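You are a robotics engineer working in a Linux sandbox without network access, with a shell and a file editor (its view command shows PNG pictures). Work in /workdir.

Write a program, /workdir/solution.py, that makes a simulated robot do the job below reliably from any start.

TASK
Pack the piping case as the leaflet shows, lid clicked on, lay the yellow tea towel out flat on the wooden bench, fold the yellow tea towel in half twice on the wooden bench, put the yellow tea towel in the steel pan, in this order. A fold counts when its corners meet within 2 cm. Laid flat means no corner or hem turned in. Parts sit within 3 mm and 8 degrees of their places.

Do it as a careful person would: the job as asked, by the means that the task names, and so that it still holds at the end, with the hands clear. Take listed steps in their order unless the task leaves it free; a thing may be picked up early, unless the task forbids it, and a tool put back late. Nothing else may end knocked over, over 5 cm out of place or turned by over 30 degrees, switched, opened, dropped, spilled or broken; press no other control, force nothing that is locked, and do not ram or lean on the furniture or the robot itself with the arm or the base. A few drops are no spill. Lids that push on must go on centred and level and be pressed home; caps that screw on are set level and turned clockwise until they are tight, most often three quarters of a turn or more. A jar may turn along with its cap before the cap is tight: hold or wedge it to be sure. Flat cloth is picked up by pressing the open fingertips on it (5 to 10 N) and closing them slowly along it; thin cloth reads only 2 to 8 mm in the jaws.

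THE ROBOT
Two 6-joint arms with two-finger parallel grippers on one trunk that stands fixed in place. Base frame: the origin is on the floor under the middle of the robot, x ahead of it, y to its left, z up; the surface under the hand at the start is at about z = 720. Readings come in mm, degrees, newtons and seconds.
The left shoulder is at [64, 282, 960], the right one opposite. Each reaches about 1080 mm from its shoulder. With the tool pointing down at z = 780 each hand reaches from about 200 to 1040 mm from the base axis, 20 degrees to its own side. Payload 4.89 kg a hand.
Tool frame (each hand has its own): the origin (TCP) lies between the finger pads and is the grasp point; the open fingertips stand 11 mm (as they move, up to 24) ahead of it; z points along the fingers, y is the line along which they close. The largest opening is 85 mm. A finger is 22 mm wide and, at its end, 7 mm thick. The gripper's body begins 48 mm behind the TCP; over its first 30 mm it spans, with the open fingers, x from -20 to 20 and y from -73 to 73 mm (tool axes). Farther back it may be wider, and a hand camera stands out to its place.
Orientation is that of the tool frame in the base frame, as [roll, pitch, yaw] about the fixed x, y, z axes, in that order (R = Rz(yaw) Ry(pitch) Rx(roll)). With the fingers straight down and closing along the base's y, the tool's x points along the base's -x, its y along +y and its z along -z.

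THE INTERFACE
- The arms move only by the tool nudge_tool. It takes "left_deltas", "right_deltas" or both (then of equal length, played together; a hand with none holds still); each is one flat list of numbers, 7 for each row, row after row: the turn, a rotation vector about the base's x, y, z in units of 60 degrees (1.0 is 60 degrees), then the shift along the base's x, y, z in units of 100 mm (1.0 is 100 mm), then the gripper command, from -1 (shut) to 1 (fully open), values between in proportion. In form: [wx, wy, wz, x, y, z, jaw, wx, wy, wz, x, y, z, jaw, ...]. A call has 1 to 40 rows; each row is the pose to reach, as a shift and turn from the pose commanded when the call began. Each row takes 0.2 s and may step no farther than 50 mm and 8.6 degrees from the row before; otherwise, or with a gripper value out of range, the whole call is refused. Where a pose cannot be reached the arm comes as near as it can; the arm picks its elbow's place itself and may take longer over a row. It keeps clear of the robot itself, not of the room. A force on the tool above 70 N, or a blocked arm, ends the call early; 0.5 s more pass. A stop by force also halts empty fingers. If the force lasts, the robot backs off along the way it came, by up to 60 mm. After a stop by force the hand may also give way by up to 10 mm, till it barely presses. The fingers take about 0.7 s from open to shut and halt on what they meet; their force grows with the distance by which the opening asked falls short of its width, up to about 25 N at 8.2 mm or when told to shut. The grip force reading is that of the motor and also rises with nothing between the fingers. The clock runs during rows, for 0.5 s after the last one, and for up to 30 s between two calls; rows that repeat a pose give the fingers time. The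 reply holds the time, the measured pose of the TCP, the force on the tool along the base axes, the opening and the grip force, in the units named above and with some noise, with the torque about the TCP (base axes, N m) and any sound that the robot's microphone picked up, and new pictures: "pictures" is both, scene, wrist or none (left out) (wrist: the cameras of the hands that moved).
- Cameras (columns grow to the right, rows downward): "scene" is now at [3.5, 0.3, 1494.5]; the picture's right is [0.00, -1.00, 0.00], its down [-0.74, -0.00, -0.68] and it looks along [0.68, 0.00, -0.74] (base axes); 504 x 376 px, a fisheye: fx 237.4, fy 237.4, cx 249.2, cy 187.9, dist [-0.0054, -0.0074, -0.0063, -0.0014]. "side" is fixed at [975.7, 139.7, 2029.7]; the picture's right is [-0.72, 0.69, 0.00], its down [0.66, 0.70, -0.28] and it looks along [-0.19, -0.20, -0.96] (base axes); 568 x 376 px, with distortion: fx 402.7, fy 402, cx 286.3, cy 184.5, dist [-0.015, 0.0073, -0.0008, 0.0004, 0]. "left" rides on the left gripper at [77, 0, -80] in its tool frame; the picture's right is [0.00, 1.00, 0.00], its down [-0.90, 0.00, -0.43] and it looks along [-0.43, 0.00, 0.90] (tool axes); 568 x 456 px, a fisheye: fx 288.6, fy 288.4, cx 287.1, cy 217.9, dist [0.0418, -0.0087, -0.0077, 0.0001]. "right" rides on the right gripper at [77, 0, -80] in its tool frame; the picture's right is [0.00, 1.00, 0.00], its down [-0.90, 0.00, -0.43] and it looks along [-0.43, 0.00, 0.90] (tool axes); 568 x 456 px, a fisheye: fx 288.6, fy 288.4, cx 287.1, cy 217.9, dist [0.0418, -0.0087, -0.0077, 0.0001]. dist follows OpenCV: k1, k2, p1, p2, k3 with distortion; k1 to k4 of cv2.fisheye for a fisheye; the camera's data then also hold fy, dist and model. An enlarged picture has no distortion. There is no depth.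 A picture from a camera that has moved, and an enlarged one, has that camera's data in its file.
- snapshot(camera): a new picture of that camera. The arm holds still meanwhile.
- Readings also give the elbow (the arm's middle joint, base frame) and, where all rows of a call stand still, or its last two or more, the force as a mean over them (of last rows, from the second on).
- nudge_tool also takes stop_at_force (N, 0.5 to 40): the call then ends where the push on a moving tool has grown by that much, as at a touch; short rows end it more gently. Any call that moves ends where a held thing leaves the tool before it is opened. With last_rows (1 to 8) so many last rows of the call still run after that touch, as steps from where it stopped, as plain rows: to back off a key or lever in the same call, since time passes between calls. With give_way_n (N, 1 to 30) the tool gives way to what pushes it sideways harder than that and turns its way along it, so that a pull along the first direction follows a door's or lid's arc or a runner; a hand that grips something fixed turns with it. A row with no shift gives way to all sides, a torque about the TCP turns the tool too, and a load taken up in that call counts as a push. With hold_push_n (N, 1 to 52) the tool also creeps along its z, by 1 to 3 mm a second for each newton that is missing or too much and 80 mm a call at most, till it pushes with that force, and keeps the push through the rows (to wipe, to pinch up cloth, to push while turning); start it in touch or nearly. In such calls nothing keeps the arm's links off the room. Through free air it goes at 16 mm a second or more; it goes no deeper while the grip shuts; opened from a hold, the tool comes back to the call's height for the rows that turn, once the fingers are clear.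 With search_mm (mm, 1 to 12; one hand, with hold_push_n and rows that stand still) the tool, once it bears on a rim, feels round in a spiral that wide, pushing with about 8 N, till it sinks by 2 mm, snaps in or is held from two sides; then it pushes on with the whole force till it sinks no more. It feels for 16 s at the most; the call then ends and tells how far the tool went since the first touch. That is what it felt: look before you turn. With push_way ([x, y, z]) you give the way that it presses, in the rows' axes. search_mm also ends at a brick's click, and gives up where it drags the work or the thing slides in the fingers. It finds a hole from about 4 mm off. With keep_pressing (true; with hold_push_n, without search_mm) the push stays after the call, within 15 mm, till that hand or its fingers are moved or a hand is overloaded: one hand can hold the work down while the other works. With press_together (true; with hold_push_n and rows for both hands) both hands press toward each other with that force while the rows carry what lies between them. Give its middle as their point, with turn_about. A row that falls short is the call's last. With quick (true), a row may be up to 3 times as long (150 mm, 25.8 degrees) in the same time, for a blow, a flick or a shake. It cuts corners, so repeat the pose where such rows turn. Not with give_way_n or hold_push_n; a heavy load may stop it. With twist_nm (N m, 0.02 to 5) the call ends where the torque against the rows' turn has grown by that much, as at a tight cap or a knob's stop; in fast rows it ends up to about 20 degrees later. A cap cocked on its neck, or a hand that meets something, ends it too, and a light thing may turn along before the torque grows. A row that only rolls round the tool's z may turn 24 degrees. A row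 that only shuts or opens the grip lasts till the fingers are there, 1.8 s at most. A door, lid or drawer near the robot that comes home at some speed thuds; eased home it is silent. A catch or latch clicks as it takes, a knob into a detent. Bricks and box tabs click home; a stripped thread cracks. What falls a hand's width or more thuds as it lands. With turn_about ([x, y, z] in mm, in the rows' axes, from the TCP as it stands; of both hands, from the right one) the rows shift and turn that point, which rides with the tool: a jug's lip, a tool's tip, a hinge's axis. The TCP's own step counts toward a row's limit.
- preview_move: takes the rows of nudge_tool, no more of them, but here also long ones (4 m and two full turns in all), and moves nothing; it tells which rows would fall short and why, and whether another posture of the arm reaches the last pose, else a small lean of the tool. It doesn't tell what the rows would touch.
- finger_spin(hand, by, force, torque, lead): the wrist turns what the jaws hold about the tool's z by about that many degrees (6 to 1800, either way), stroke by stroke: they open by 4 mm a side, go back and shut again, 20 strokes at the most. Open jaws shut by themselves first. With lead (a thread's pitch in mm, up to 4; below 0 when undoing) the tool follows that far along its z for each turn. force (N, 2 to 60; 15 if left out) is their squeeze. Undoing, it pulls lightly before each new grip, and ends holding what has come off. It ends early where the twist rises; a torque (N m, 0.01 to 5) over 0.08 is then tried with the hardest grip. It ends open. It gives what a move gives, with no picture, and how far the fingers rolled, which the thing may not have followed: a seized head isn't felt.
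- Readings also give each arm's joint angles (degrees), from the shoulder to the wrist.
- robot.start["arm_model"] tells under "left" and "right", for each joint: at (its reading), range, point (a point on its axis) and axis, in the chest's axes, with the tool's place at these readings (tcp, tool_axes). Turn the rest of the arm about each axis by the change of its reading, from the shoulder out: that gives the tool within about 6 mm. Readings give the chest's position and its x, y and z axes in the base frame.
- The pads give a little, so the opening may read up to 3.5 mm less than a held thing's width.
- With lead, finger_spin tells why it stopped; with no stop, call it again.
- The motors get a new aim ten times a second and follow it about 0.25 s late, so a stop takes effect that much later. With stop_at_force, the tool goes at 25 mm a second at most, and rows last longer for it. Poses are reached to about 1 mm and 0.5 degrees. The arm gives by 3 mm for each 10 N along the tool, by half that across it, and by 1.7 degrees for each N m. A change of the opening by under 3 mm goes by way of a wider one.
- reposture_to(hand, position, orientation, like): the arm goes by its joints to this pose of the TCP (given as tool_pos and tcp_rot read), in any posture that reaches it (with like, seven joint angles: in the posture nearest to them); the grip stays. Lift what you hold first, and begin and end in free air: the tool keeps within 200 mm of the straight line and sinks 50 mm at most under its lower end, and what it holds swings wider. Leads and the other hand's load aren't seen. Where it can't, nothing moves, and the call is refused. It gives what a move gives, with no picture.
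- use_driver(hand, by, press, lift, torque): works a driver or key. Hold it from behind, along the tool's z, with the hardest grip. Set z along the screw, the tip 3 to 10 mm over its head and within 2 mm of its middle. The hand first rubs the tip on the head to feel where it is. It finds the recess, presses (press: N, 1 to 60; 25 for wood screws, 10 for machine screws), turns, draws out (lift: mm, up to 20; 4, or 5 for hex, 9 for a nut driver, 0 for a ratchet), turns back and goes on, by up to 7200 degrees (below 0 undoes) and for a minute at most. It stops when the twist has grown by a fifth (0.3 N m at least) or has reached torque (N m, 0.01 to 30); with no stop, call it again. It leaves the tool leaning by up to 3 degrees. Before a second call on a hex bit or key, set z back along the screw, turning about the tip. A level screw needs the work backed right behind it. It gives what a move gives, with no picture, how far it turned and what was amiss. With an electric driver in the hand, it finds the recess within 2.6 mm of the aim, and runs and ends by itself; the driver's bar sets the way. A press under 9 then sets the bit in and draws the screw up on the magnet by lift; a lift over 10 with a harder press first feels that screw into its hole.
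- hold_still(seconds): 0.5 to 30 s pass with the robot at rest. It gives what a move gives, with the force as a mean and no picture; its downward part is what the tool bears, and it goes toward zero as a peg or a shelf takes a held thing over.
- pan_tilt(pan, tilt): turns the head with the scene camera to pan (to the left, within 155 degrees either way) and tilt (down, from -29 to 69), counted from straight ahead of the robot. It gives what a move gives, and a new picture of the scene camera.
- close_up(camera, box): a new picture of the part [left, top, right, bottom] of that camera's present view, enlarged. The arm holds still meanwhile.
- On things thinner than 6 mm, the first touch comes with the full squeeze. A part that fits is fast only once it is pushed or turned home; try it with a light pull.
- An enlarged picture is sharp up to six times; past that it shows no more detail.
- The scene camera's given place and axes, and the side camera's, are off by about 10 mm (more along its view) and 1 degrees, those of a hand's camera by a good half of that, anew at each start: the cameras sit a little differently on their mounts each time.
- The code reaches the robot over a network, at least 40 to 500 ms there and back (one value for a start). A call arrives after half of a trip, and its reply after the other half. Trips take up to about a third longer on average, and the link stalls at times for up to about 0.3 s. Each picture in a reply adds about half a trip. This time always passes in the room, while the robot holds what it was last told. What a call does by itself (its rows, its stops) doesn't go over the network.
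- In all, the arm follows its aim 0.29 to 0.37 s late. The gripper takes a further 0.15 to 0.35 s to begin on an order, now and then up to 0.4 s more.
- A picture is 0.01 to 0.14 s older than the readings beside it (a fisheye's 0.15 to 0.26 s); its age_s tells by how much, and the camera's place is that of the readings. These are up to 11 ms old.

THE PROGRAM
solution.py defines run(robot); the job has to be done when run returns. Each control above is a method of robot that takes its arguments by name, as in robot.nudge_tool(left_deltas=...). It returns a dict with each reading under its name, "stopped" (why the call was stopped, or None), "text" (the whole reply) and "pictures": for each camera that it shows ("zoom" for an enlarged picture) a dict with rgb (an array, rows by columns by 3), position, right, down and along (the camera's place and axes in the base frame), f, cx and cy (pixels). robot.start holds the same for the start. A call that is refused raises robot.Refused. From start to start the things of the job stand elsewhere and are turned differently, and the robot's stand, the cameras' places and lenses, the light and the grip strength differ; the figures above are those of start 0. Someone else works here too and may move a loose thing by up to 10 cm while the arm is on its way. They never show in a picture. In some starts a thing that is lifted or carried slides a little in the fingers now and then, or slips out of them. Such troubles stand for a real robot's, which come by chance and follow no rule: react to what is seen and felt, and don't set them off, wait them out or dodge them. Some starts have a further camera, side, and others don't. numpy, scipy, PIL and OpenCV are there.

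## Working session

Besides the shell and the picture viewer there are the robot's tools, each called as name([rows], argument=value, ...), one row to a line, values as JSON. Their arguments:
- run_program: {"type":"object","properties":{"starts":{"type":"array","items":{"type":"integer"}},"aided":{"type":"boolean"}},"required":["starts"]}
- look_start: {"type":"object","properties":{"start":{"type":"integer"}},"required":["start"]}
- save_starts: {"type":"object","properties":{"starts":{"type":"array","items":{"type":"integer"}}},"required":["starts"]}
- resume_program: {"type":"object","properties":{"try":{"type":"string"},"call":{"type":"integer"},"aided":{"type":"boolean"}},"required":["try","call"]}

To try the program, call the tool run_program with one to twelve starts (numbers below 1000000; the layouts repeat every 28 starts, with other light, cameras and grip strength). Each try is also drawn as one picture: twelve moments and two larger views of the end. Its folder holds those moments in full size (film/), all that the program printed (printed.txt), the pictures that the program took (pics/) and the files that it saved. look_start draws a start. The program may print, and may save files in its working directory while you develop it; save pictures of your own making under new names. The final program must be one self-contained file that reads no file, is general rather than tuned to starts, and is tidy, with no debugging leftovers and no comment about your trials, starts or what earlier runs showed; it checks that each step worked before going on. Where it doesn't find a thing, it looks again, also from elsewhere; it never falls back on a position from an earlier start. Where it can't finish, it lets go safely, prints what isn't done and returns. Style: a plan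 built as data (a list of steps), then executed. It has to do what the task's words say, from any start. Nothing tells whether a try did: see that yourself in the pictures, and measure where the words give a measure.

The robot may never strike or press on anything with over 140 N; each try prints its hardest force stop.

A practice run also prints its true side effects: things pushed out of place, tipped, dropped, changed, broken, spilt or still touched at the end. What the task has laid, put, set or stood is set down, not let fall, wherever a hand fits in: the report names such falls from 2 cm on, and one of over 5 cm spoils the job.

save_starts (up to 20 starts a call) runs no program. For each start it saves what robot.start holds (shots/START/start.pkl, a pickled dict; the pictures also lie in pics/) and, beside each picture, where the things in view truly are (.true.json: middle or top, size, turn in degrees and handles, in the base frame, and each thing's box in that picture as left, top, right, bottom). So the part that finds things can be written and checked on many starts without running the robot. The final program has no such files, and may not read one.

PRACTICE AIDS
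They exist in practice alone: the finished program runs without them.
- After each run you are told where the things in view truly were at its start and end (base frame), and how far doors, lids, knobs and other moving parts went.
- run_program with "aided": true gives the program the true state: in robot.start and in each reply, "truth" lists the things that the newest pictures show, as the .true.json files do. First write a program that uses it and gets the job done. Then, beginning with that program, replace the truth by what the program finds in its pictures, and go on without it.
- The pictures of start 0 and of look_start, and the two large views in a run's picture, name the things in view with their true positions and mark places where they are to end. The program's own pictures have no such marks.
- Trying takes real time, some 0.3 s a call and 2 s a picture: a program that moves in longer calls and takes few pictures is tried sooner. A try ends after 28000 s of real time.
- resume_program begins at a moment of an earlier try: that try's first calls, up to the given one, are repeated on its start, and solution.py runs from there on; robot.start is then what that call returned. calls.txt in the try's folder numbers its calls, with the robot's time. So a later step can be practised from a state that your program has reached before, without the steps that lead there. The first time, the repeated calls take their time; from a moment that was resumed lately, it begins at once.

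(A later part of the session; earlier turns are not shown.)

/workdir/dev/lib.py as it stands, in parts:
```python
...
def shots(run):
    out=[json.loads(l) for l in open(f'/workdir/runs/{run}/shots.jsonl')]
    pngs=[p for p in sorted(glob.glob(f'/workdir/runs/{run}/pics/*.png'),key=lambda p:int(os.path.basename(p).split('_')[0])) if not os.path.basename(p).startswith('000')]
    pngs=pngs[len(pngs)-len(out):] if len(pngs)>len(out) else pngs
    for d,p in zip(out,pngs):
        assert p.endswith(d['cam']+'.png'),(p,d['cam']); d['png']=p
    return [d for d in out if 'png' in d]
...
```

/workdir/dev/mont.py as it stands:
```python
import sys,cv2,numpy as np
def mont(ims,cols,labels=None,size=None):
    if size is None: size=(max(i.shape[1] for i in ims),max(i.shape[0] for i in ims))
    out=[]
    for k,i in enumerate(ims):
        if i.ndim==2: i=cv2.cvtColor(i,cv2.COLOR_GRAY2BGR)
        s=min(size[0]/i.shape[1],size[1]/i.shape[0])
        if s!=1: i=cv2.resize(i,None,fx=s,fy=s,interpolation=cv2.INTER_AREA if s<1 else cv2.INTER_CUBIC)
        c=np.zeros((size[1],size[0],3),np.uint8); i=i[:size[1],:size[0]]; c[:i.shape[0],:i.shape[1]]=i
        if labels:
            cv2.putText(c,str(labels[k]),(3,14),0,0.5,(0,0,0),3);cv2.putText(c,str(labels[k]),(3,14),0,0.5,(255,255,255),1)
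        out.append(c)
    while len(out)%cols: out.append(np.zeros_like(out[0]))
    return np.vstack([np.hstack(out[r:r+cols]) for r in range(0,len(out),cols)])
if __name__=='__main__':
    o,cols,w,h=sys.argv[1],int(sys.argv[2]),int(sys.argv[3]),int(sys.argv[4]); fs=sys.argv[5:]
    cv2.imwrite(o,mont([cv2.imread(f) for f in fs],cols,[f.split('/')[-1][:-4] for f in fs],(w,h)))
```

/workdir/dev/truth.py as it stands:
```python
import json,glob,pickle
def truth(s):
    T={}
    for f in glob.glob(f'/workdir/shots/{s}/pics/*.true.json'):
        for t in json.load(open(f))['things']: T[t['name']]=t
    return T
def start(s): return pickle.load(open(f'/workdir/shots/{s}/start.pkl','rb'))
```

```bash
cd /workdir; cat src/h_case.py | sed -n 260,510p
```

```text
    def hover_with(self, hand, tool, held):
        """Carries the tip to above a tool pose; tells where it sits in the fingers by then, and what the camera sees."""
        rig = self.rig
        rig.travel(hand, tool.shifted(UP * self.HOVER), speed=35.0, settle=1, load=tip_spheres(held))
        picture = rig.picture(hand)
        return self.tip_in_hand(hand, picture, held, 0.2), rig.view_of(hand, picture)

    def let_go(self, hand, opening):
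        self.rig.jaws([hand], opening, over=1, wait=2)
        self.rig.shift(hand, UP * self.HOVER, speed=20.0, settle=1)

    def lower_tip(self, colour, hand, tool, held, ground):
        """Sets the held tip down under a tool pose, whatever height that takes."""
        rig = self.rig
        held, _ = self.hover_with(hand, tool, held)
        tool = tool.shifted(UP * (ground - piping_tip(tool.carrying(held)).corners()[:, 2].min()))
        rig.move({hand: [tool.shifted(UP * 10)]}, speed=20.0)
        rig.move({hand: [tool.shifted(UP * -4)]}, speed=2.0, stop_at_force=2.5)
        tip = piping_tip(rig.pose(hand).carrying(held))
        self.things[colour] = tip if tilt_of(tip.axis) > 30 else resting_tip(tip.pose.p, 0, 0, ground)
        rig.jaws([hand], 25.0, over=1, wait=2)
        self.let_go(hand, self.GRIP_OPENING + 8)

    def set_down(self, colour, carry, held):
        cost, tool, _ = self.setting_down(carry.hand, colour, held, [carry.spot], carry.lean, carry.yaws)
        if not np.isfinite(cost):
            raise Blocked(f"there is no way to set the {colour} tip down")
        self.lower_tip(colour, carry.hand, tool, held, carry.spot[2])

    def put_on_peg(self, colour, hand, held):
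        rig, scene = self.rig, self.scene
        cost, tool = self.seating(hand, colour, held)
        if not np.isfinite(cost):
            raise Blocked(f"there is no way to the {colour} peg")
        held, view = self.hover_with(hand, tool, held)
        if not scene.check_case(view.without([piping_tip(rig.pose(hand).carrying(held)).corners(2.0)])):
            raise Displaced("the case is not where it was")
        axes = pointing_down(bearing(np.cross(tool.r[:, 1], UP)), upright_lean(held))
        tool = Pose(scene.seat(colour).p - axes @ held.p, axes)
        rig.move({hand: [tool.shifted(UP * (self.HOVER - 4)), tool.shifted(UP * 24)]}, speed=12.0)
        if not rig.move({hand: [tool.shifted(UP * 6)]}, speed=5.0, stop_at_force=8.0).touched:
            rig.move({hand: [tool.shifted(UP * -8)]}, speed=1.5, stop_at_force=14.0)
        log('  short',round(rig.pose(hand).p[2] - tool.p[2],1))
        if rig.pose(hand).p[2] > tool.p[2] + 5.5:
            raise Missed(f"the {colour} tip does not go on to its peg")
        self.let_go(hand, self.RELEASE_OPENING)
        if not self.is_seated(rig.look(hand), colour):
            raise Missed(f"the {colour} tip is not on its peg")
        self.note_packed(colour)

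    def back_off(self, colour, carry, held):
        """Leaves the hand empty and clear; a tip that it still holds goes back to where it came from."""
        rig, hand = self.rig, carry.hand
        rise = UP * max(self.scene.floor + 85 - rig.pose(hand).p[2], 0)
        if held is not None and not rig.is_empty(hand) and rig.width(hand) > 8:
            rig.shift(hand, rise, speed=20.0)
            self.lower_tip(colour, hand, carry.grip, held, self.scene.ground(carry.grip.carrying(held).p))
        else:
            rig.jaws([hand], max(rig.opening[hand], self.RELEASE_OPENING), wait=2)
            rig.shift(hand, rise, speed=20.0)

    def pack_tip(self, wanted):
        self.failed_grips, self.barred_grips = [], []
        for attempt in range(10):
            colour, carry, held = wanted, None, None
            try:
                if attempt and colour not in self.things and self.is_on_peg(colour):
                    return self.note_packed(colour)
                self.locate_tip(colour)
                carry = self.plan(colour)
                if carry is None:
                    colour, carry = self.plan_clearing(wanted)
                log('PLAN',colour,carry.hand,round(carry.cost),np.round(carry.grip.r[:,2],2),carry.spot,carry.lean)
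                held = self.pick(colour, carry)
                if carry.spot is None:
                    return self.put_on_peg(colour, carry.hand, held)
                self.set_down(colour, carry, held)
            except (Missed, Dropped, Blocked) as trouble:
                log('MISSED',repr(trouble))
                if carry and isinstance(trouble, Blocked):
                    self.barred_grips.append(carry.grip.r)
                if carry:
                    self.back_off(colour, carry, held)
                if isinstance(trouble, (Displaced, Blocked)):
                    self.scene.look_again()
        raise Failed(f"the {wanted} tip is not on its peg")


class Closer:
    """Clicks the lid on to the case."""

    LIFT, SEAT_DEPTH = 60.0, 8.0

    def __init__(self, rig, scene):
        self.rig, self.scene, self.things = rig, scene, scene.things

    def fit_lid(self, views, top, spread, reaches, with_knob=True):
        """The pose of the lid's top face, starting from a guess, and how well that fits the pictures."""
        def posed(values):
            return top.carrying(Pose(values[:3], rotation(values[3:])))

        def solids(values):
            parts = [Box(posed(values), np.array([*LID[:2], 0.0])).outline(),
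                     Box(posed(values).advanced(KNOB[2] / 2), np.array(KNOB)).corners()]
            return parts if with_knob else parts[:1]

        fit = fit_outline(views, solids, np.zeros(6), np.array(spread, float), reaches, 3.0, tolerance=0.8)
        log('  lidfit',np.round(fit.values,1),round(fit.agreement,2),round(fit.coverage,2))
        return posed(fit.values), fit.agreement

    def locate_lid(self):
        top = self.things["lid"].pose.advanced(LID[2] / 2)
        hand = min(HANDS, key=lambda hand: dist(self.rig.arms[hand].base, top.p))
        outward = bearing(top.p - self.rig.arms[hand].base)
        views = [self.rig.look_at(top.p, 200.0, yaw=outward + swing) for swing in (-45, 45)]
        top, agreement = self.fit_lid([view for view in views if view], top, [6, 6, 3, 3, 3, 3], (12, 7, 3, 1.5))
        if agreement < 0.5:
            raise Displaced("the lid is not where it was")
        self.scene.set_lid(top)
        return top

    def seats(self):
        """The two poses of the lid's top face on the closed case."""
        return [Pose(self.scene.case.p + UP * (LID[2] - self.SEAT_DEPTH), self.scene.case.r @ turn(UP, yaw)) for yaw in (0, 180)]

    def plan(self, top):
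        """The hand, its pose in the frame of the lid's top, its opening, and which way round the lid goes on."""
        rig, options = self.rig, []
        for hand in HANDS:
            for yaw, lean in [(yaw, 0) for yaw in (0, 180)] + [(yaw, lean) for yaw in (90, 270) for lean in range(0, 40, 6)]:
                width = KNOB[1] if yaw % 180 == 0 else KNOB[0]
                axes = pointing_down(yaw, lean)
                grip = Pose(UP * (2.0 + 11 * abs(axes[2, 0])) + heading(yaw) * 9 * abs(axes[2, 0]), axes).advanced(-finger_reach(width))
                for way, seat in enumerate(self.seats()):
                    tools = [place.shifted(UP * lift).carrying(grip) for place in (top, seat) for lift in (0, self.LIFT)]
                    joints, fits, _ = rig.arms[hand].solve(*stacked(tools))
                    gap = rig.clearance(hand, tools, width + 20, ignore=("lid", "knob", *COLOURS)).min()
                    if fits.all() and gap > 5 and abs(joints[0, 5] - joints[2, 5]) < 100:
                        strain = max(22 - joints[:, 2].min(), 0) * 3 + 0.03 * np.abs(joints[:, 5]).max()
                        options.append((strain + 0.3 * width + 0.5 * lean + max(25 - gap, 0), hand, grip, width, way))
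        if not options:
            raise Blocked("no hand can take the lid to the case")
        return min(options, key=lambda option: option[0])[1:]

    def pick(self, hand, top, grip, width):
        rig = self.rig
        rig.travel(hand, top.shifted(UP * 45).carrying(grip), opening=width + 20, settle=1)
        seen, agreement = self.fit_lid([rig.look(hand)], top, [2, 2, 0.5, 0.3, 0.3, 1.5], (5, 2.5, 1.5))
        if agreement < 0.5:
            raise Displaced("the lid is not where it was")
        tool = seen.carrying(grip)
        rig.move({hand: [tool.shifted(UP * 32)]})
        rig.move({hand: [tool]}, speed=5.0, stop_at_force=5.0)
        if rig.pose(hand).p[2] > tool.p[2] + 6:
            raise Missed("a finger met the lid's handle")
        rig.jaws([hand], width + 2, over=3)
        rig.jaws([hand], 0.0, over=1, wait=2)
        if abs(rig.width(hand) - width) > 5:
            raise Missed("the lid's handle is not in the fingers")
        held = rig.pose(hand).inverse().carrying(seen)
        rig.shift(hand, UP * 18, speed=10.0)
        return Pose(held.p * [1, 0, 1], held.r)

    @staticmethod
    def rim_spheres(held):
        foot = Box(held.advanced(4 - LID[2]), np.array([LID[0] - 8, LID[1] - 8, 0.0])).outline()
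        rim = [a + (b - a) * share for a, b in zip(foot, np.roll(foot, 1, 0)) for share in np.arange(0, 1, 0.1)]
        return [(*point, 4.0) for point in rim] + [(*point, 4.0) for point in Box(held, np.array([*LID[:2], 0.0])).outline()]

    def carry_over(self, hand, held, way):
        """Brings the lid over the case by way of a stop from which the camera sees both; tells how the lid is held."""
        rig, how = self.rig, dict(load=self.rim_spheres(held), ignore=("lid", "knob"))
        above = self.seats()[way].shifted(UP * (self.LIFT + 4))
        stops = [Pose(above.to_base(offset), above.r) for offset in ((0, 135, 0), (0, -135, 0), (170, 0, 0), (-170, 0, 0))]
        stops = sorted((stop.carrying(held.inverse()) for stop in stops), key=lambda stop: dist(stop.p, rig.pose(hand).p))
        if not rig.travel_to_any([(hand, stop) for stop in stops], margin=5.0, speed=30.0, **how):
            raise Blocked("there is no way to the case with the lid")
        view = rig.look(hand)
        if rig.width(hand) < 6:
            raise Dropped("the lid has left the fingers")
        across = abs(held.r[1, 1]) > 0.7
        free = np.array([4, 0.01, 2, 0.01, 3, 0.01] if across else [0.01, 4, 2, 3, 0.01, 0.01])
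        top, agreement = self.fit_lid([view], rig.pose(hand).carrying(held), free * 0.01, (1.5,), False)
        slid, better = self.fit_lid([view], top, free, (8, 4, 2, 1.5), False)
        top = slid if better > agreement + 0.12 else top
        held = rig.pose(hand).inverse().carrying(top)
        if not self.scene.check_case(view.without([Box(top.advanced(-LID[2] / 2), np.array(LID)).corners(3.0)]), update=False):
            raise Displaced("the case is not where it was")
        rig.travel(hand, above.carrying(held.inverse()), speed=25.0, settle=1, **how)
        return held

    def press_on(self, hand, held, way):
        rig = self.rig
        tool = self.seats()[way].carrying(held.inverse())
        rig.move({hand: [tool.shifted(UP * 16)]}, speed=5.0, stop_at_force=5.0)
        rig.move({hand: [tool.shifted(UP * -4)]}, speed=1.5, stop_at_force=5.0)
        log('  lid touch',round(rig.pose(hand).p[2]-tool.p[2],1))
        if rig.pose(hand).p[2] > tool.p[2] + self.SEAT_DEPTH + 5:
            raise Missed("the lid does not go over the tips")
        press = dict(hold_push_n=45.0, push_way=[0, 0, -1])
        if rig.pose(hand).p[2] > tool.p[2] + self.SEAT_DEPTH - 2:
            press["search_mm"] = 4.0
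        sounds = rig.play({hand: [(rig.pose(hand), 0.0)] * 10}, **press).sounds
        if not sounds and rig.pose(hand).p[2] < tool.p[2] + self.SEAT_DEPTH - 2:
            sounds = rig.play({hand: [(rig.pose(hand), 0.0)] * 15}, hold_push_n=52.0, push_way=[0, 0, -1]).sounds
        log('  lid press',round(rig.pose(hand).p[2]-tool.p[2],1),sounds)
        if not sounds or rig.pose(hand).p[2] > tool.p[2] + self.SEAT_DEPTH - 2:
            raise Missed("the lid has not clicked home")

    def put_back(self, hand, top, held):
        """Returns the lid to where it was taken from."""
        rig, how = self.rig, dict(load=self.rim_spheres(held), ignore=("lid", "knob"))
        if rig.width(hand) > 6:
            rig.shift(hand, UP * max(self.seats()[0].p[2] + self.LIFT - rig.pose(hand).carrying(held).p[2], 0), speed=10.0)
            rig.travel(hand, top.shifted(UP * 18).carrying(held.inverse()), speed=25.0, **how)
            rig.move({hand: [top.shifted(UP * -8).carrying(held.inverse())]}, speed=3.0, stop_at_force=4.0)

    def close(self):
        rig, scene = self.rig, self.scene
        for _ in range(5):
            hand = held = trouble = None
            try:
                view = rig.look_at(scene.case.p, 200.0)
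                if not view or not scene.check_case(view):
                    raise Displaced("the case is not where it was")
                top = self.locate_lid()
                hand, grip, width, way = self.plan(top)
                log('LIDPLAN',hand,np.round(grip.r[:,2],2),width,way)
                held = self.pick(hand, top, grip, width)
                held = self.carry_over(hand, held, way)
                self.press_on(hand, held, way)
            except (Missed, Dropped, Blocked) as error:
                trouble = error
                log('MISSED',repr(trouble))
                if held is not None:
                    self.put_back(hand, top, held)
            if hand and rig.pose(hand).p[2] < scene.floor + 170:
                rig.jaws([hand], width + 20, wait=2)
                rig.shift(hand, UP * 45, speed=20.0, settle=1)
            if trouble is None:
                for name in (*PEGS, *COLOURS):
                    del self.things[name]
                scene.is_closed = True
                return scene.set_lid(self.seats()[way])
            scene.look_again()
        raise Failed("the lid is not on the case")
```

```bash
cd /workdir; awk '/^===== click/{p=1} /^===== lay the/{p=0} p' runs/030_start142/log.txt | cut -c1-210 | head -150
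```

```text
===== click the lid on
#65 t131 r198 nudge  r8 [606.9, -86.0, 838.5] F[0.4, 0.3, -0.2] w85.5 g0.0 
#66 t0 r199 snaps right  taken:
  casefit [-0.6 -0.9 -0.3] 0.87 0.91
#67 t135 r203 nudge  r17 [867.7, -105.8, 892.2] F[-0.1, 0.4, 0.0] w85.5 g0.1 
#68 t0 r205 snaps right  taken:
#69 t140 r210 nudge  r21 [391.2, -590.1, 1130.2] F[-0.9, -0.4, 0.3] w85.5 g0.2 
#70 t146 r215 nudge  l24 [866.2, 4.5, 890.3] F[0.6, 0.1, 0.4] w85.2 g0.0 
#71 t0 r217 snaps left  taken:
  lidfit [-5.1 -0.5 -1.5  1.5  0.   0.3] 0.54 0.96
LIDPLAN right [ 0.  0. -1.] 15.0 0
#72 t152 r223 nudge  l23 [389.7, 592.5, 1130.7] F[0.5, 0.0, 0.0] w85.2 g0.1 
#73 t157 r226 nudge  r23 [847.4, -54.6, 852.5] F[0.5, 0.3, -0.3] w34.6 g0.1 
#74 t0 r228 snaps right  taken:
  lidfit [-3.1 -0.7  0.1  0.   0.1  0.1] 0.18 0.78
MISSED Displaced('the lid is not where it was')
#75 t159 r229 nudge  r3 [847.4, -54.9, 852.5] F[-0.11, 0.37, -0.1] w34.6 g0.0 
#76 t161 r230 nudge  r5 [846.8, -56.7, 898.6] F[0.2, -0.9, -0.6] w34.6 g0.1 
#77 t166 r232 nudge  r20 [722.0, -771.5, 1050.3] F[-1.3, 0.5, 0.0] w85.2 g0.1 
#78 t0 r234 snaps right  taken:
#79 t168 r236 nudge  r6 [824.9, -776.2, 1042.8] F[-0.5, -0.2, -0.3] w85.2 g0.2 
#80 t0 r237 snaps right  taken:
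#81 t171 r240 nudge  r12 [870.4, -381.4, 1049.8] F[0.3, -1.0, 0.9] w85.2 g0.0 
#82 t0 r241 snaps right  taken:
#83 t174 r242 nudge  r7 [719.0, -384.1, 1049.0] F[-0.2, 0.2, -0.1] w85.2 g0.0 
#84 t0 r243 snaps right  taken:
#85 t177 r245 nudge  r12 [718.1, -17.7, 1051.4] F[1.2, -0.5, -0.9] w85.2 g0.0 
#86 t0 r247 snaps right  taken:
#87 t180 r248 nudge  r6 [820.1, -12.8, 1042.1] F[0.3, 0.2, 0.0] w85.2 g0.0 
#88 t0 r249 snaps right  taken:
  box (215.0, 275.0, 40.0) 0.86 white
  box (194.0, 106.0, 57.0) 0.93 pale
#89 t185 r255 nudge  r10 [608.0, -80.4, 858.6] F[0.9, 0.3, 0.0] w85.2 g0.0 
#90 t0 r257 snaps right  taken:
#91 t186 r258 nudge  r2 [607.2, -80.9, 859.1] F[0.4, -0.2, 0.3] w85.2 g0.1 
#92 t0 r259 snaps right  taken:
#93 t192 r270 nudge  r2 [607.6, -79.8, 839.2] F[0.1, -0.5, 0.2] w85.2 g0.1 
#94 t0 r272 snaps right  taken:
  casefit [-1.2 -6.2  2.6] 0.84 0.7
#95 t196 r274 nudge  r13 [866.2, -71.9, 891.1] F[0.0, 0.3, 0.8] w85.2 g0.0 
#96 t0 r275 snaps right  taken:
#97 t202 r279 nudge  r22 [387.5, -588.7, 1130.2] F[-0.3, -0.6, 0.3] w85.2 g0.1 
#98 t207 r283 nudge  l23 [838.2, 27.1, 889.9] F[0.2, -0.2, 0.3] w85.2 g0.1 
#99 t0 r284 snaps left  taken:
  lidfit [-2.7 -0.3 -1.  -1.1 -0.5  0.1] 0.54 0.97
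LIDPLAN left [ 0.  0. -1.] 15.0 0
#100 t213 r288 nudge  l23 [822.5, -30.9, 856.6] F[1.0, 0.1, -0.8] w35.6 g0.1 
#101 t214 r289 nudge  l2 [821.8, -31.9, 856.9] F[0.7, -0.5, 0.0] w35.6 g0.0 
#102 t0 r291 snaps left  taken:
  lidfit [3.3 1.7 0.5 0.3 0.9 0.1] 0.9 0.77
#103 t215 r292 nudge  l1 [818.6, -27.9, 841.8] F[-0.5, -1.0, 0.3] w35.6 g0.2 
#104 t217 r293 nudge  l7 [819.7, -28.5, 810.4] F[-0.5, 0.3, 0.2] w35.6 g0.0 
#105 t219 r296 nudge  l3 [819.5, -28.2, 811.4] F[0.09, 0.16, 2.15] w16.7 g0.6 
#106 t221 r298 nudge  l3 [819.6, -28.2, 811.6] F[0.19, 0.0, 3.0] w16.1 g39.0 
#107 t222 r300 nudge  l2 [819.6, -27.7, 829.2] F[-0.4, -0.3, -2.3] w16.1 g39.6 
#108 t226 r303 nudge  l12 [690.9, -108.6, 872.5] F[0.2, 0.5, -2.3] w16.1 g40.0 
#109 t0 r305 snaps left  taken:
  lidfit [ 0.  0. -0.  0.  0. -0.] 0.22 0.63
  lidfit [ 2.5  0.  -1.4  0.   2.6  0. ] 0.68 0.62
  casefit [-0.4 -0.2 -0.6] 1.0 0.39
#110 t228 r307 nudge  l9 [557.6, -122.3, 874.7] F[-0.5, 0.0, -2.5] w16.1 g39.6 
#111 t231 r310 nudge  l10 [556.4, -122.4, 826.6] F[0.1, -0.1, -1.1] w16.1 g39.9 
#112 t234 r316 nudge  l14 [556.8, -121.8, 815.0] F[-1.3, -0.2, 0.1] w16.1 g40.3 stopped in row 11 (left hand): the force on the tool changed
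  lid touch 4.6
#113 t237 r320 nudge  l10 [556.7, -122.4, 813.1] F[-7.9, 7.8, 35.03] w16.1 g39.2 
#114 t241 r330 nudge  l15 [556.9, -123.0, 812.9] F[-9.04, 9.5, 50.34] w16.1 g39.8 
  lid press 2.5 
MISSED Missed('the lid has not clicked home')
#115 t243 r335 nudge  l6 [556.4, -121.7, 846.2] F[0.4, -0.1, -0.7] w16.1 g39.5 
#116 t247 r346 nudge  l19 [820.6, -35.7, 830.1] F[0.6, -0.4, -2.1] w16.1 g40.3 
#117 t249 r351 nudge  l9 [821.2, -36.2, 816.2] F[0.3, 0.4, 0.3] w16.1 g40.2 stopped in row 7 (left hand): the force on the tool changed 
#118 t251 r354 nudge  l3 [821.2, -36.1, 816.2] F[-0.14, 0.11, -0.43] w35.4 g0.0 
#119 t253 r356 nudge  l5 [820.4, -35.7, 861.8] F[-0.5, -0.5, -0.6] w35.4 g0.1 
#120 t258 r364 nudge  l23 [390.1, 589.8, 1129.6] F[-0.7, 0.4, 0.0] w35.4 g0.1 
#121 t262 r368 nudge  r13 [724.7, -773.3, 1050.7] F[0.2, 0.2, -0.4] w85.2 g0.1 
#122 t0 r372 snaps right  taken:
#123 t264 r375 nudge  r6 [822.9, -774.4, 1040.0] F[0.5, -0.3, 0.2] w85.2 g0.2 
#124 t0 r377 snaps right  taken:
#125 t268 r381 nudge  r12 [870.2, -385.6, 1051.2] F[0.6, -0.1, -0.5] w85.2 g0.0 
#126 t0 r383 snaps right  taken:
#127 t270 r386 nudge  r7 [717.9, -383.5, 1050.6] F[-0.8, -0.3, -0.9] w85.2 g0.1 
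#128 t0 r388 snaps right  taken:
#129 t274 r392 nudge  r12 [721.3, -14.8, 1050.0] F[0.4, -0.3, 0.6] w85.2 g0.0 
#130 t0 r394 snaps right  taken:
#131 t276 r397 nudge  r6 [817.8, -13.6, 1042.2] F[-0.3, 0.6, -0.4] w85.2 g0.2 
#132 t0 r400 snaps right  taken:
  box (215.0, 275.0, 40.0) 0.86 white
  box (194.0, 106.0, 57.0) 0.94 white
#133 t281 r409 nudge  r10 [608.0, -79.6, 858.0] F[-0.5, 0.0, 0.9] w85.2 g0.1 
#134 t0 r411 snaps right  taken:
#135 t282 r413 nudge  r2 [605.0, -81.2, 859.6] F[-0.3, -0.5, 0.8] w85.2 g0.1 
#136 t0 r414 snaps right  taken:
#137 t289 r425 nudge  r2 [606.2, -81.7, 838.7] F[-0.8, 0.4, 0.8] w85.2 g0.0 
#138 t0 r426 snaps right  taken:
  casefit [ 1.5 -6.   2.3] 0.84 0.71
#139 t293 r428 nudge  r13 [863.5, -73.5, 892.5] F[0.0, 0.0, -0.7] w85.2 g0.1 
#140 t0 r430 snaps right  taken:
#141 t298 r434 nudge  r22 [391.7, -589.5, 1131.6] F[-1.3, -0.2, 0.0] w85.2 g0.0 
#142 t304 r437 nudge  l23 [839.9, 23.7, 892.7] F[-0.5, 0.7, -1.1] w85.4 g0.1 
#143 t0 r439 snaps left  taken:
  lidfit [-2.9  0.6 -1.1 -0.1 -0.3  0.2] 0.7 0.97
LIDPLAN left [ 0.  0. -1.] 15.0 0
#144 t309 r443 nudge  l23 [820.7, -35.4, 853.4] F[0.0, 0.0, 0.3] w35.6 g0.0 
#145 t310 r444 nudge  l2 [820.9, -36.4, 853.3] F[0.3, 0.2, -1.2] w35.6 g0.1 
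#146 t0 r445 snaps left  taken:
  lidfit [ 2.9  0.8  0.6 -0.3  0.9 -0.2] 0.88 0.77
#147 t312 r446 nudge  l1 [819.9, -32.5, 843.5] F[-0.8, -0.1, 0.0] w35.6 g0.1 
#148 t314 r448 nudge  l7 [819.9, -33.9, 810.4] F[0.0, 1.5, -1.0] w35.6 g0.0 
#149 t317 r452 nudge  l3 [820.3, -33.7, 811.1] F[-0.02, -0.19, 2.07] w16.1 g8.7 
#150 t319 r455 nudge  l3 [820.2, -33.7, 811.1] F[-0.11, 0.05, 2.68] w16.1 g38.0 
#151 t320 r457 nudge  l2 [820.3, -33.2, 828.3] F[-1.0, 0.0, -1.0] w16.1 g38.7 
#152 t323 r464 nudge  l12 [690.8, -109.5, 872.5] F[0.6, -0.7, -0.9] w16.1 g38.6 
#153 t0 r466 snaps left  taken:
  lidfit [ 0.  0.  0.  0.  0. -0.] 0.2 0.62
  lidfit [ 2.3  0.  -1.8  0.   2.4  0. ] 0.7 0.62
  casefit [-0.5 -0.1 -0.5] 1.0 0.39
#154 t326 r472 nudge  l9 [556.7, -122.5, 873.8] F[-1.2, 0.0, -1.1] w16.1 g38.8 
#155 t329 r478 nudge  l10 [557.6, -121.8, 826.8] F[0.6, -0.1, -1.3] w16.1 g38.5 
#156 t332 r484 nudge  l14 [556.8, -122.3, 815.1] F[1.1, -0.4, -1.0] w16.1 g38.4 stopped in row 11 (left hand): the force on the tool changed
  lid touch 4.9
#157 t334 r492 nudge  l10 [556.7, -122.4, 812.8] F[-8.16, 8.13, 34.37] w16.1 g38.5 
#158 t338 r501 nudge  l15 [556.8, -123.2, 812.9] F[-9.74, 9.76, 50.24] w16.1 g38.7 
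  lid press 2.7 
MISSED Missed('the lid has not clicked home')
#159 t340 r507 nudge  l6 [557.1, -122.0, 845.8] F[0.0, 0.3, -1.2] w16.1 g38.4 
#160 t345 r516 nudge  l19 [821.6, -39.5, 829.2] F[0.0, 0.2, -1.0] w16.1 g37.6 
#161 t347 r522 nudge  l9 [820.0, -42.2, 814.6] F[0.3, -0.3, -0.1] w16.1 g38.6 stopped in row 8 (left hand): the force on the tool changed 
#162 t349 r526 nudge  l3 [820.0, -42.2, 814.5] F[-0.09, -0.05, -0.06] w35.3 g0.1 
#163 t351 r528 nudge  l5 [820.8, -41.6, 859.2] F[0.7, -0.1, -1.0] w35.3 g0.1 
#164 t357 r534 nudge  l24 [389.9, 588.6, 1129.9] F[0.2, 0.5, 0.3] w35.3 g0.0 
#165 t360 r539 nudge  r13 [723.3, -773.4, 1048.2] F[0.0, 0.1, -0.5] w85.2 g0.1 
#166 t0 r540 snaps right  taken:
#167 t362 r543 nudge  r6 [822.8, -774.3, 1043.5] F[0.1, 0.4, 0.9] w85.2 g0.0 
#168 t0 r545 snaps right  taken:
#169 t366 r549 nudge  r12 [868.7, -383.9, 1053.1] F[-0.1, 0.8, -0.3] w85.2 g0.1 
#170 t0 r551 snaps right  taken:
#171 t368 r554 nudge  r6 [720.9, -384.3, 1047.7] F[0.1, 0.2, 0.3] w85.2 g0.0 
#172 t0 r555 snaps right  taken:
#173 t372 r559 nudge  r12 [719.4, -14.0, 1050.7] F[0.3, 0.3, 0.3] w85.2 g0.0 
#174 t0 r560 snaps right  taken:
#175 t374 r563 nudge  r6 [821.1, -15.3, 1041.3] F[-0.1, 0.5, 0.0] w85.2 g0.1 
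#176 t0 r564 snaps right  taken:
  box (215.0, 275.0, 40.0) 0.87 white
  box (194.0, 106.0, 57.0) 0.94 white
#177 t379 r572 nudge  r10 [606.3, -84.4, 857.4] F[-0.5, 0.7, 0.1] w85.2 g0.0 
#178 t0 r573 snaps right  taken:
#179 t381 r575 nudge  r2 [607.6, -85.9, 859.4] F[0.6, -0.3, -0.7] w85.2 g0.0 
#180 t0 r576 snaps right  taken:
#181 t387 r586 nudge  r2 [607.3, -87.0, 840.5] F[0.4, -0.4, -0.4] w85.2 g0.0 
#182 t0 r588 snaps right  taken:
```

```bash
cd /workdir; cat dev/lib.py; python - <<'E'
import json
for l in open('runs/030_start142/shots.jsonl'):
    s=json.loads(l)
    if s['n'] in (66,71,102,109,146,153):
        for k,t in s['truth'].items():
            if 'lid' in k or 'case' in k: print(s['n'],k,{a:b for a,b in t.items() if a not in('name','box')})
E
ls runs/030_start142/pics | head -50
```

```text
import sys,glob,json,pickle,os
sys.path.insert(0,'/workdir/dev')
from truth import truth,start
from mont import mont
for f in sorted(glob.glob('/workdir/src/*.py')): exec(compile(open(f).read(),f,'exec'))
def bgr(i): return np.ascontiguousarray(i[...,::-1])
def show(ims,cols,labels=None,size=None,out='/workdir/view/a.png'): cv2.imwrite(out,mont([bgr(i) if i.ndim==3 else i for i in ims],cols,labels,size))
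def loadpic(png):
    d=json.load(open(png[:-3]+'json')); d['rgb']=bgr(cv2.imread(png)); return d
class Still:
    """fake robot that only returns the start pictures"""
    def __init__(s,n): s.start=start(n)
    def snapshot(s,camera): return {'pictures':{camera:s.start['pictures'][camera]}}
def shots(run):
    out=[json.loads(l) for l in open(f'/workdir/runs/{run}/shots.jsonl')]
    pngs=[p for p in sorted(glob.glob(f'/workdir/runs/{run}/pics/*.png'),key=lambda p:int(os.path.basename(p).split('_')[0])) if not os.path.basename(p).startswith('000')]
    pngs=pngs[len(pngs)-len(out):] if len(pngs)>len(out) else pngs
    for d,p in zip(out,pngs):
        assert p.endswith(d['cam']+'.png'),(p,d['cam']); d['png']=p
    return [d for d in out if 'png' in d]
class Fake:
    def __init__(s,n): s.start=start(n%28)
def mkrig(run): return Rig(Fake(int(run.split('start')[1])))
def mkview(rig,d):
    rig.reading=d['reading']; p=dict(d['pic']); p['rgb']=bgr(cv2.imread(d['png'])); return rig.view_of(d['camera'],p)
66 piping case {'centre': [556.0, -116.0, 736.0], 'size': [200.0, 112.0, 32.0], 'yaw': 93.0, 'tilt': 0, 'foot_top_z': [720.0, 752.0]}
66 case lid {'centre': [848.0, -55.0, 769.0], 'size': [194.0, 106.0, 83.0], 'yaw': -90.0, 'tilt': 0, 'foot_top_z': [728.0, 811.0]}
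66 piping case leaflet {'centre': [1018.0, -424.0, 853.0], 'size': [420.0, 193.0, 265.0], 'yaw': -84.0, 'tilt': 0, 'foot_top_z': [720.0, 985.0]}
71 piping case {'centre': [556.0, -116.0, 736.0], 'size': [200.0, 112.0, 32.0], 'yaw': 93.0, 'tilt': 0, 'foot_top_z': [720.0, 752.0]}
71 case lid {'centre': [848.0, -55.0, 769.0], 'size': [194.0, 106.0, 83.0], 'yaw': -90.0, 'tilt': 0, 'foot_top_z': [728.0, 811.0]}
71 piping case leaflet {'centre': [1018.0, -424.0, 853.0], 'size': [420.0, 193.0, 265.0], 'yaw': -84.0, 'tilt': 0, 'foot_top_z': [720.0, 985.0]}
102 piping case {'centre': [556.0, -116.0, 736.0], 'size': [200.0, 112.0, 32.0], 'yaw': 93.0, 'tilt': 0, 'foot_top_z': [720.0, 752.0]}
102 case lid {'centre': [821.0, -30.0, 769.0], 'size': [194.0, 106.0, 83.0], 'yaw': -91.0, 'tilt': 0, 'foot_top_z': [728.0, 811.0]}
102 piping case leaflet {'centre': [1018.0, -424.0, 853.0], 'size': [420.0, 193.0, 265.0], 'yaw': -84.0, 'tilt': 0, 'foot_top_z': [720.0, 985.0]}
109 piping case {'centre': [556.0, -116.0, 736.0], 'size': [200.0, 112.0, 32.0], 'yaw': 93.0, 'tilt': 0, 'foot_top_z': [720.0, 752.0]}
109 case lid {'centre': [691.0, -110.0, 831.0], 'size': [194.0, 106.0, 83.0], 'yaw': -87.0, 'tilt': 1, 'foot_top_z': [787.0, 874.0]}
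109 piping case leaflet {'centre': [1018.0, -424.0, 853.0], 'size': [420.0, 193.0, 265.0], 'yaw': -84.0, 'tilt': 0, 'foot_top_z': [720.0, 985.0]}
146 piping case {'centre': [556.0, -117.0, 736.0], 'size': [200.0, 112.0, 32.0], 'yaw': 93.0, 'tilt': 0, 'foot_top_z': [720.0, 752.0]}
146 case lid {'centre': [821.0, -35.0, 769.0], 'size': [194.0, 106.0, 83.0], 'yaw': -90.0, 'tilt': 0, 'foot_top_z': [728.0, 811.0]}
146 piping case leaflet {'centre': [1018.0, -424.0, 853.0], 'size': [420.0, 193.0, 265.0], 'yaw': -84.0, 'tilt': 0, 'foot_top_z': [720.0, 985.0]}
153 piping case {'centre': [556.0, -117.0, 736.0], 'size': [200.0, 112.0, 32.0], 'yaw': 93.0, 'tilt': 0, 'foot_top_z': [720.0, 752.0]}
153 case lid {'centre': [691.0, -110.0, 831.0], 'size': [194.0, 106.0, 83.0], 'yaw': -86.0, 'tilt': 1, 'foot_top_z': [788.0, 874.0]}
153 piping case leaflet {'centre': [1018.0, -424.0, 853.0], 'size': [420.0, 193.0, 265.0], 'yaw': -84.0, 'tilt': 0, 'foot_top_z': [720.0, 985.0]}
000_left.json
000_left.png
000_right.json
000_right.png
000_scene.json
000_scene.png
000_side.json
000_side.png
005_right.json
005_right.png
008_right.json
008_right.png
010_right.json
010_right.png
013_right.json
013_right.png
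015_right.json
015_right.png
018_right.json
018_right.png
020_right.json
020_right.png
023_right.json
023_right.png
026_right.json
026_right.png
030_left.json
030_left.png
032_left.json
032_left.png
035_left.json
035_left.png
039_right.json
039_right.png
042_right.json
042_right.png
049_right.json
049_right.png
052_right.json
052_right.png
059_right.json
059_right.png
062_right.json
062_right.png
064_right.json
064_right.png
071_right.json
071_right.png
074_right.json
074_right.png
```

```bash
cd /workdir; for r in runs/02[4-9]_* runs/030_*; do echo $r $(grep -h "lid touch\|lid press" $r/log.txt | tr '\n' ' ' | sed 's/lid touch/T/g; s/lid press/P/g; s/  */ /g' | cut -c1-100); done 2>/dev/null | head -80
```

```text
runs/024_start56 T 1.4 P -0.2 snap
runs/024_start57 T 2.3 P 1.2 snap
runs/024_start59 T 1.5 P -0.2 snap
runs/024_start60 T 13.9 T 5.4 P 1.8 snap
runs/024_start61 T 1.6 P 0.1 snap
runs/024_start62 T 2.1 P 0.7 snap
runs/024_start64 T 1.3 P 0.1 snap
runs/024_start65 T 2.2 P 0.4 snap
runs/024_start66 T 2.5 P 0.6 snap
runs/024_start68 T 0.9 P -0.3 snap
runs/024_start69 T 3.1 P 1.0 snap
runs/024_start71 T 5.7 P 0.9 snap
runs/025_start100 T 3.0 P 1.2 snap
runs/025_start84 T 3.8 P 2.2 snap
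runs/025_start85 T 2.6 P 1.1 snap
runs/025_start87 T 1.7 P 0.6 snap
runs/025_start88 T -2.8 P -4.9 snap
runs/025_start89 T 2.3 P 0.2 snap
runs/025_start90 T 6.9 P 0.9 snap
runs/025_start92 T 2.1 P -0.3 snap
runs/025_start93 T 2.1 P 0.4 snap
runs/025_start94 T 2.9 P 1.3 snap
runs/025_start96 T 5.2 P 3.3 snap
runs/025_start98 T 1.6 P -2.2 snap
runs/026_start112 T 2.3 P 0.3 snap
runs/026_start113 T 2.8 P 1.2 snap
runs/026_start115 T 2.4 P 1.2 snap
runs/026_start117 T 2.1 P -1.1 snap
runs/026_start118 T 2.3 P 0.8 snap
runs/026_start121 T 1.5 P 0.1 snap
runs/026_start122 T 4.3 P 2.7 snap
runs/026_start124 T 1.0 P -0.3 snap
runs/026_start125 T 5.3 P 4.0 snap
runs/026_start128 T 2.2 P 0.7 snap
runs/026_start131
runs/026_start136 T 1.4 P -0.8 snap
runs/027_start122
runs/028_start113
runs/029_start22
runs/030_start138 T 1.7 P 0.2 snap
runs/030_start139 T 3.0 P -0.4 snap
runs/030_start140 T 5.7 P 2.8 snap
runs/030_start142 T 4.6 P 2.5 T 4.9 P 2.7 T 3.6 P 2.6
runs/030_start144 T 2.5 P 1.1 snap
runs/030_start147 T 2.9 P -0.2 snap
runs/030_start149
runs/030_start153 T 4.6 P 2.5 snap
runs/030_start154 T 1.7 P 0.1 snap
runs/030_start158 T 11.4 P 0.3 snap
runs/030_start161
runs/030_start165 T 2.2 P 0.9 snap
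```

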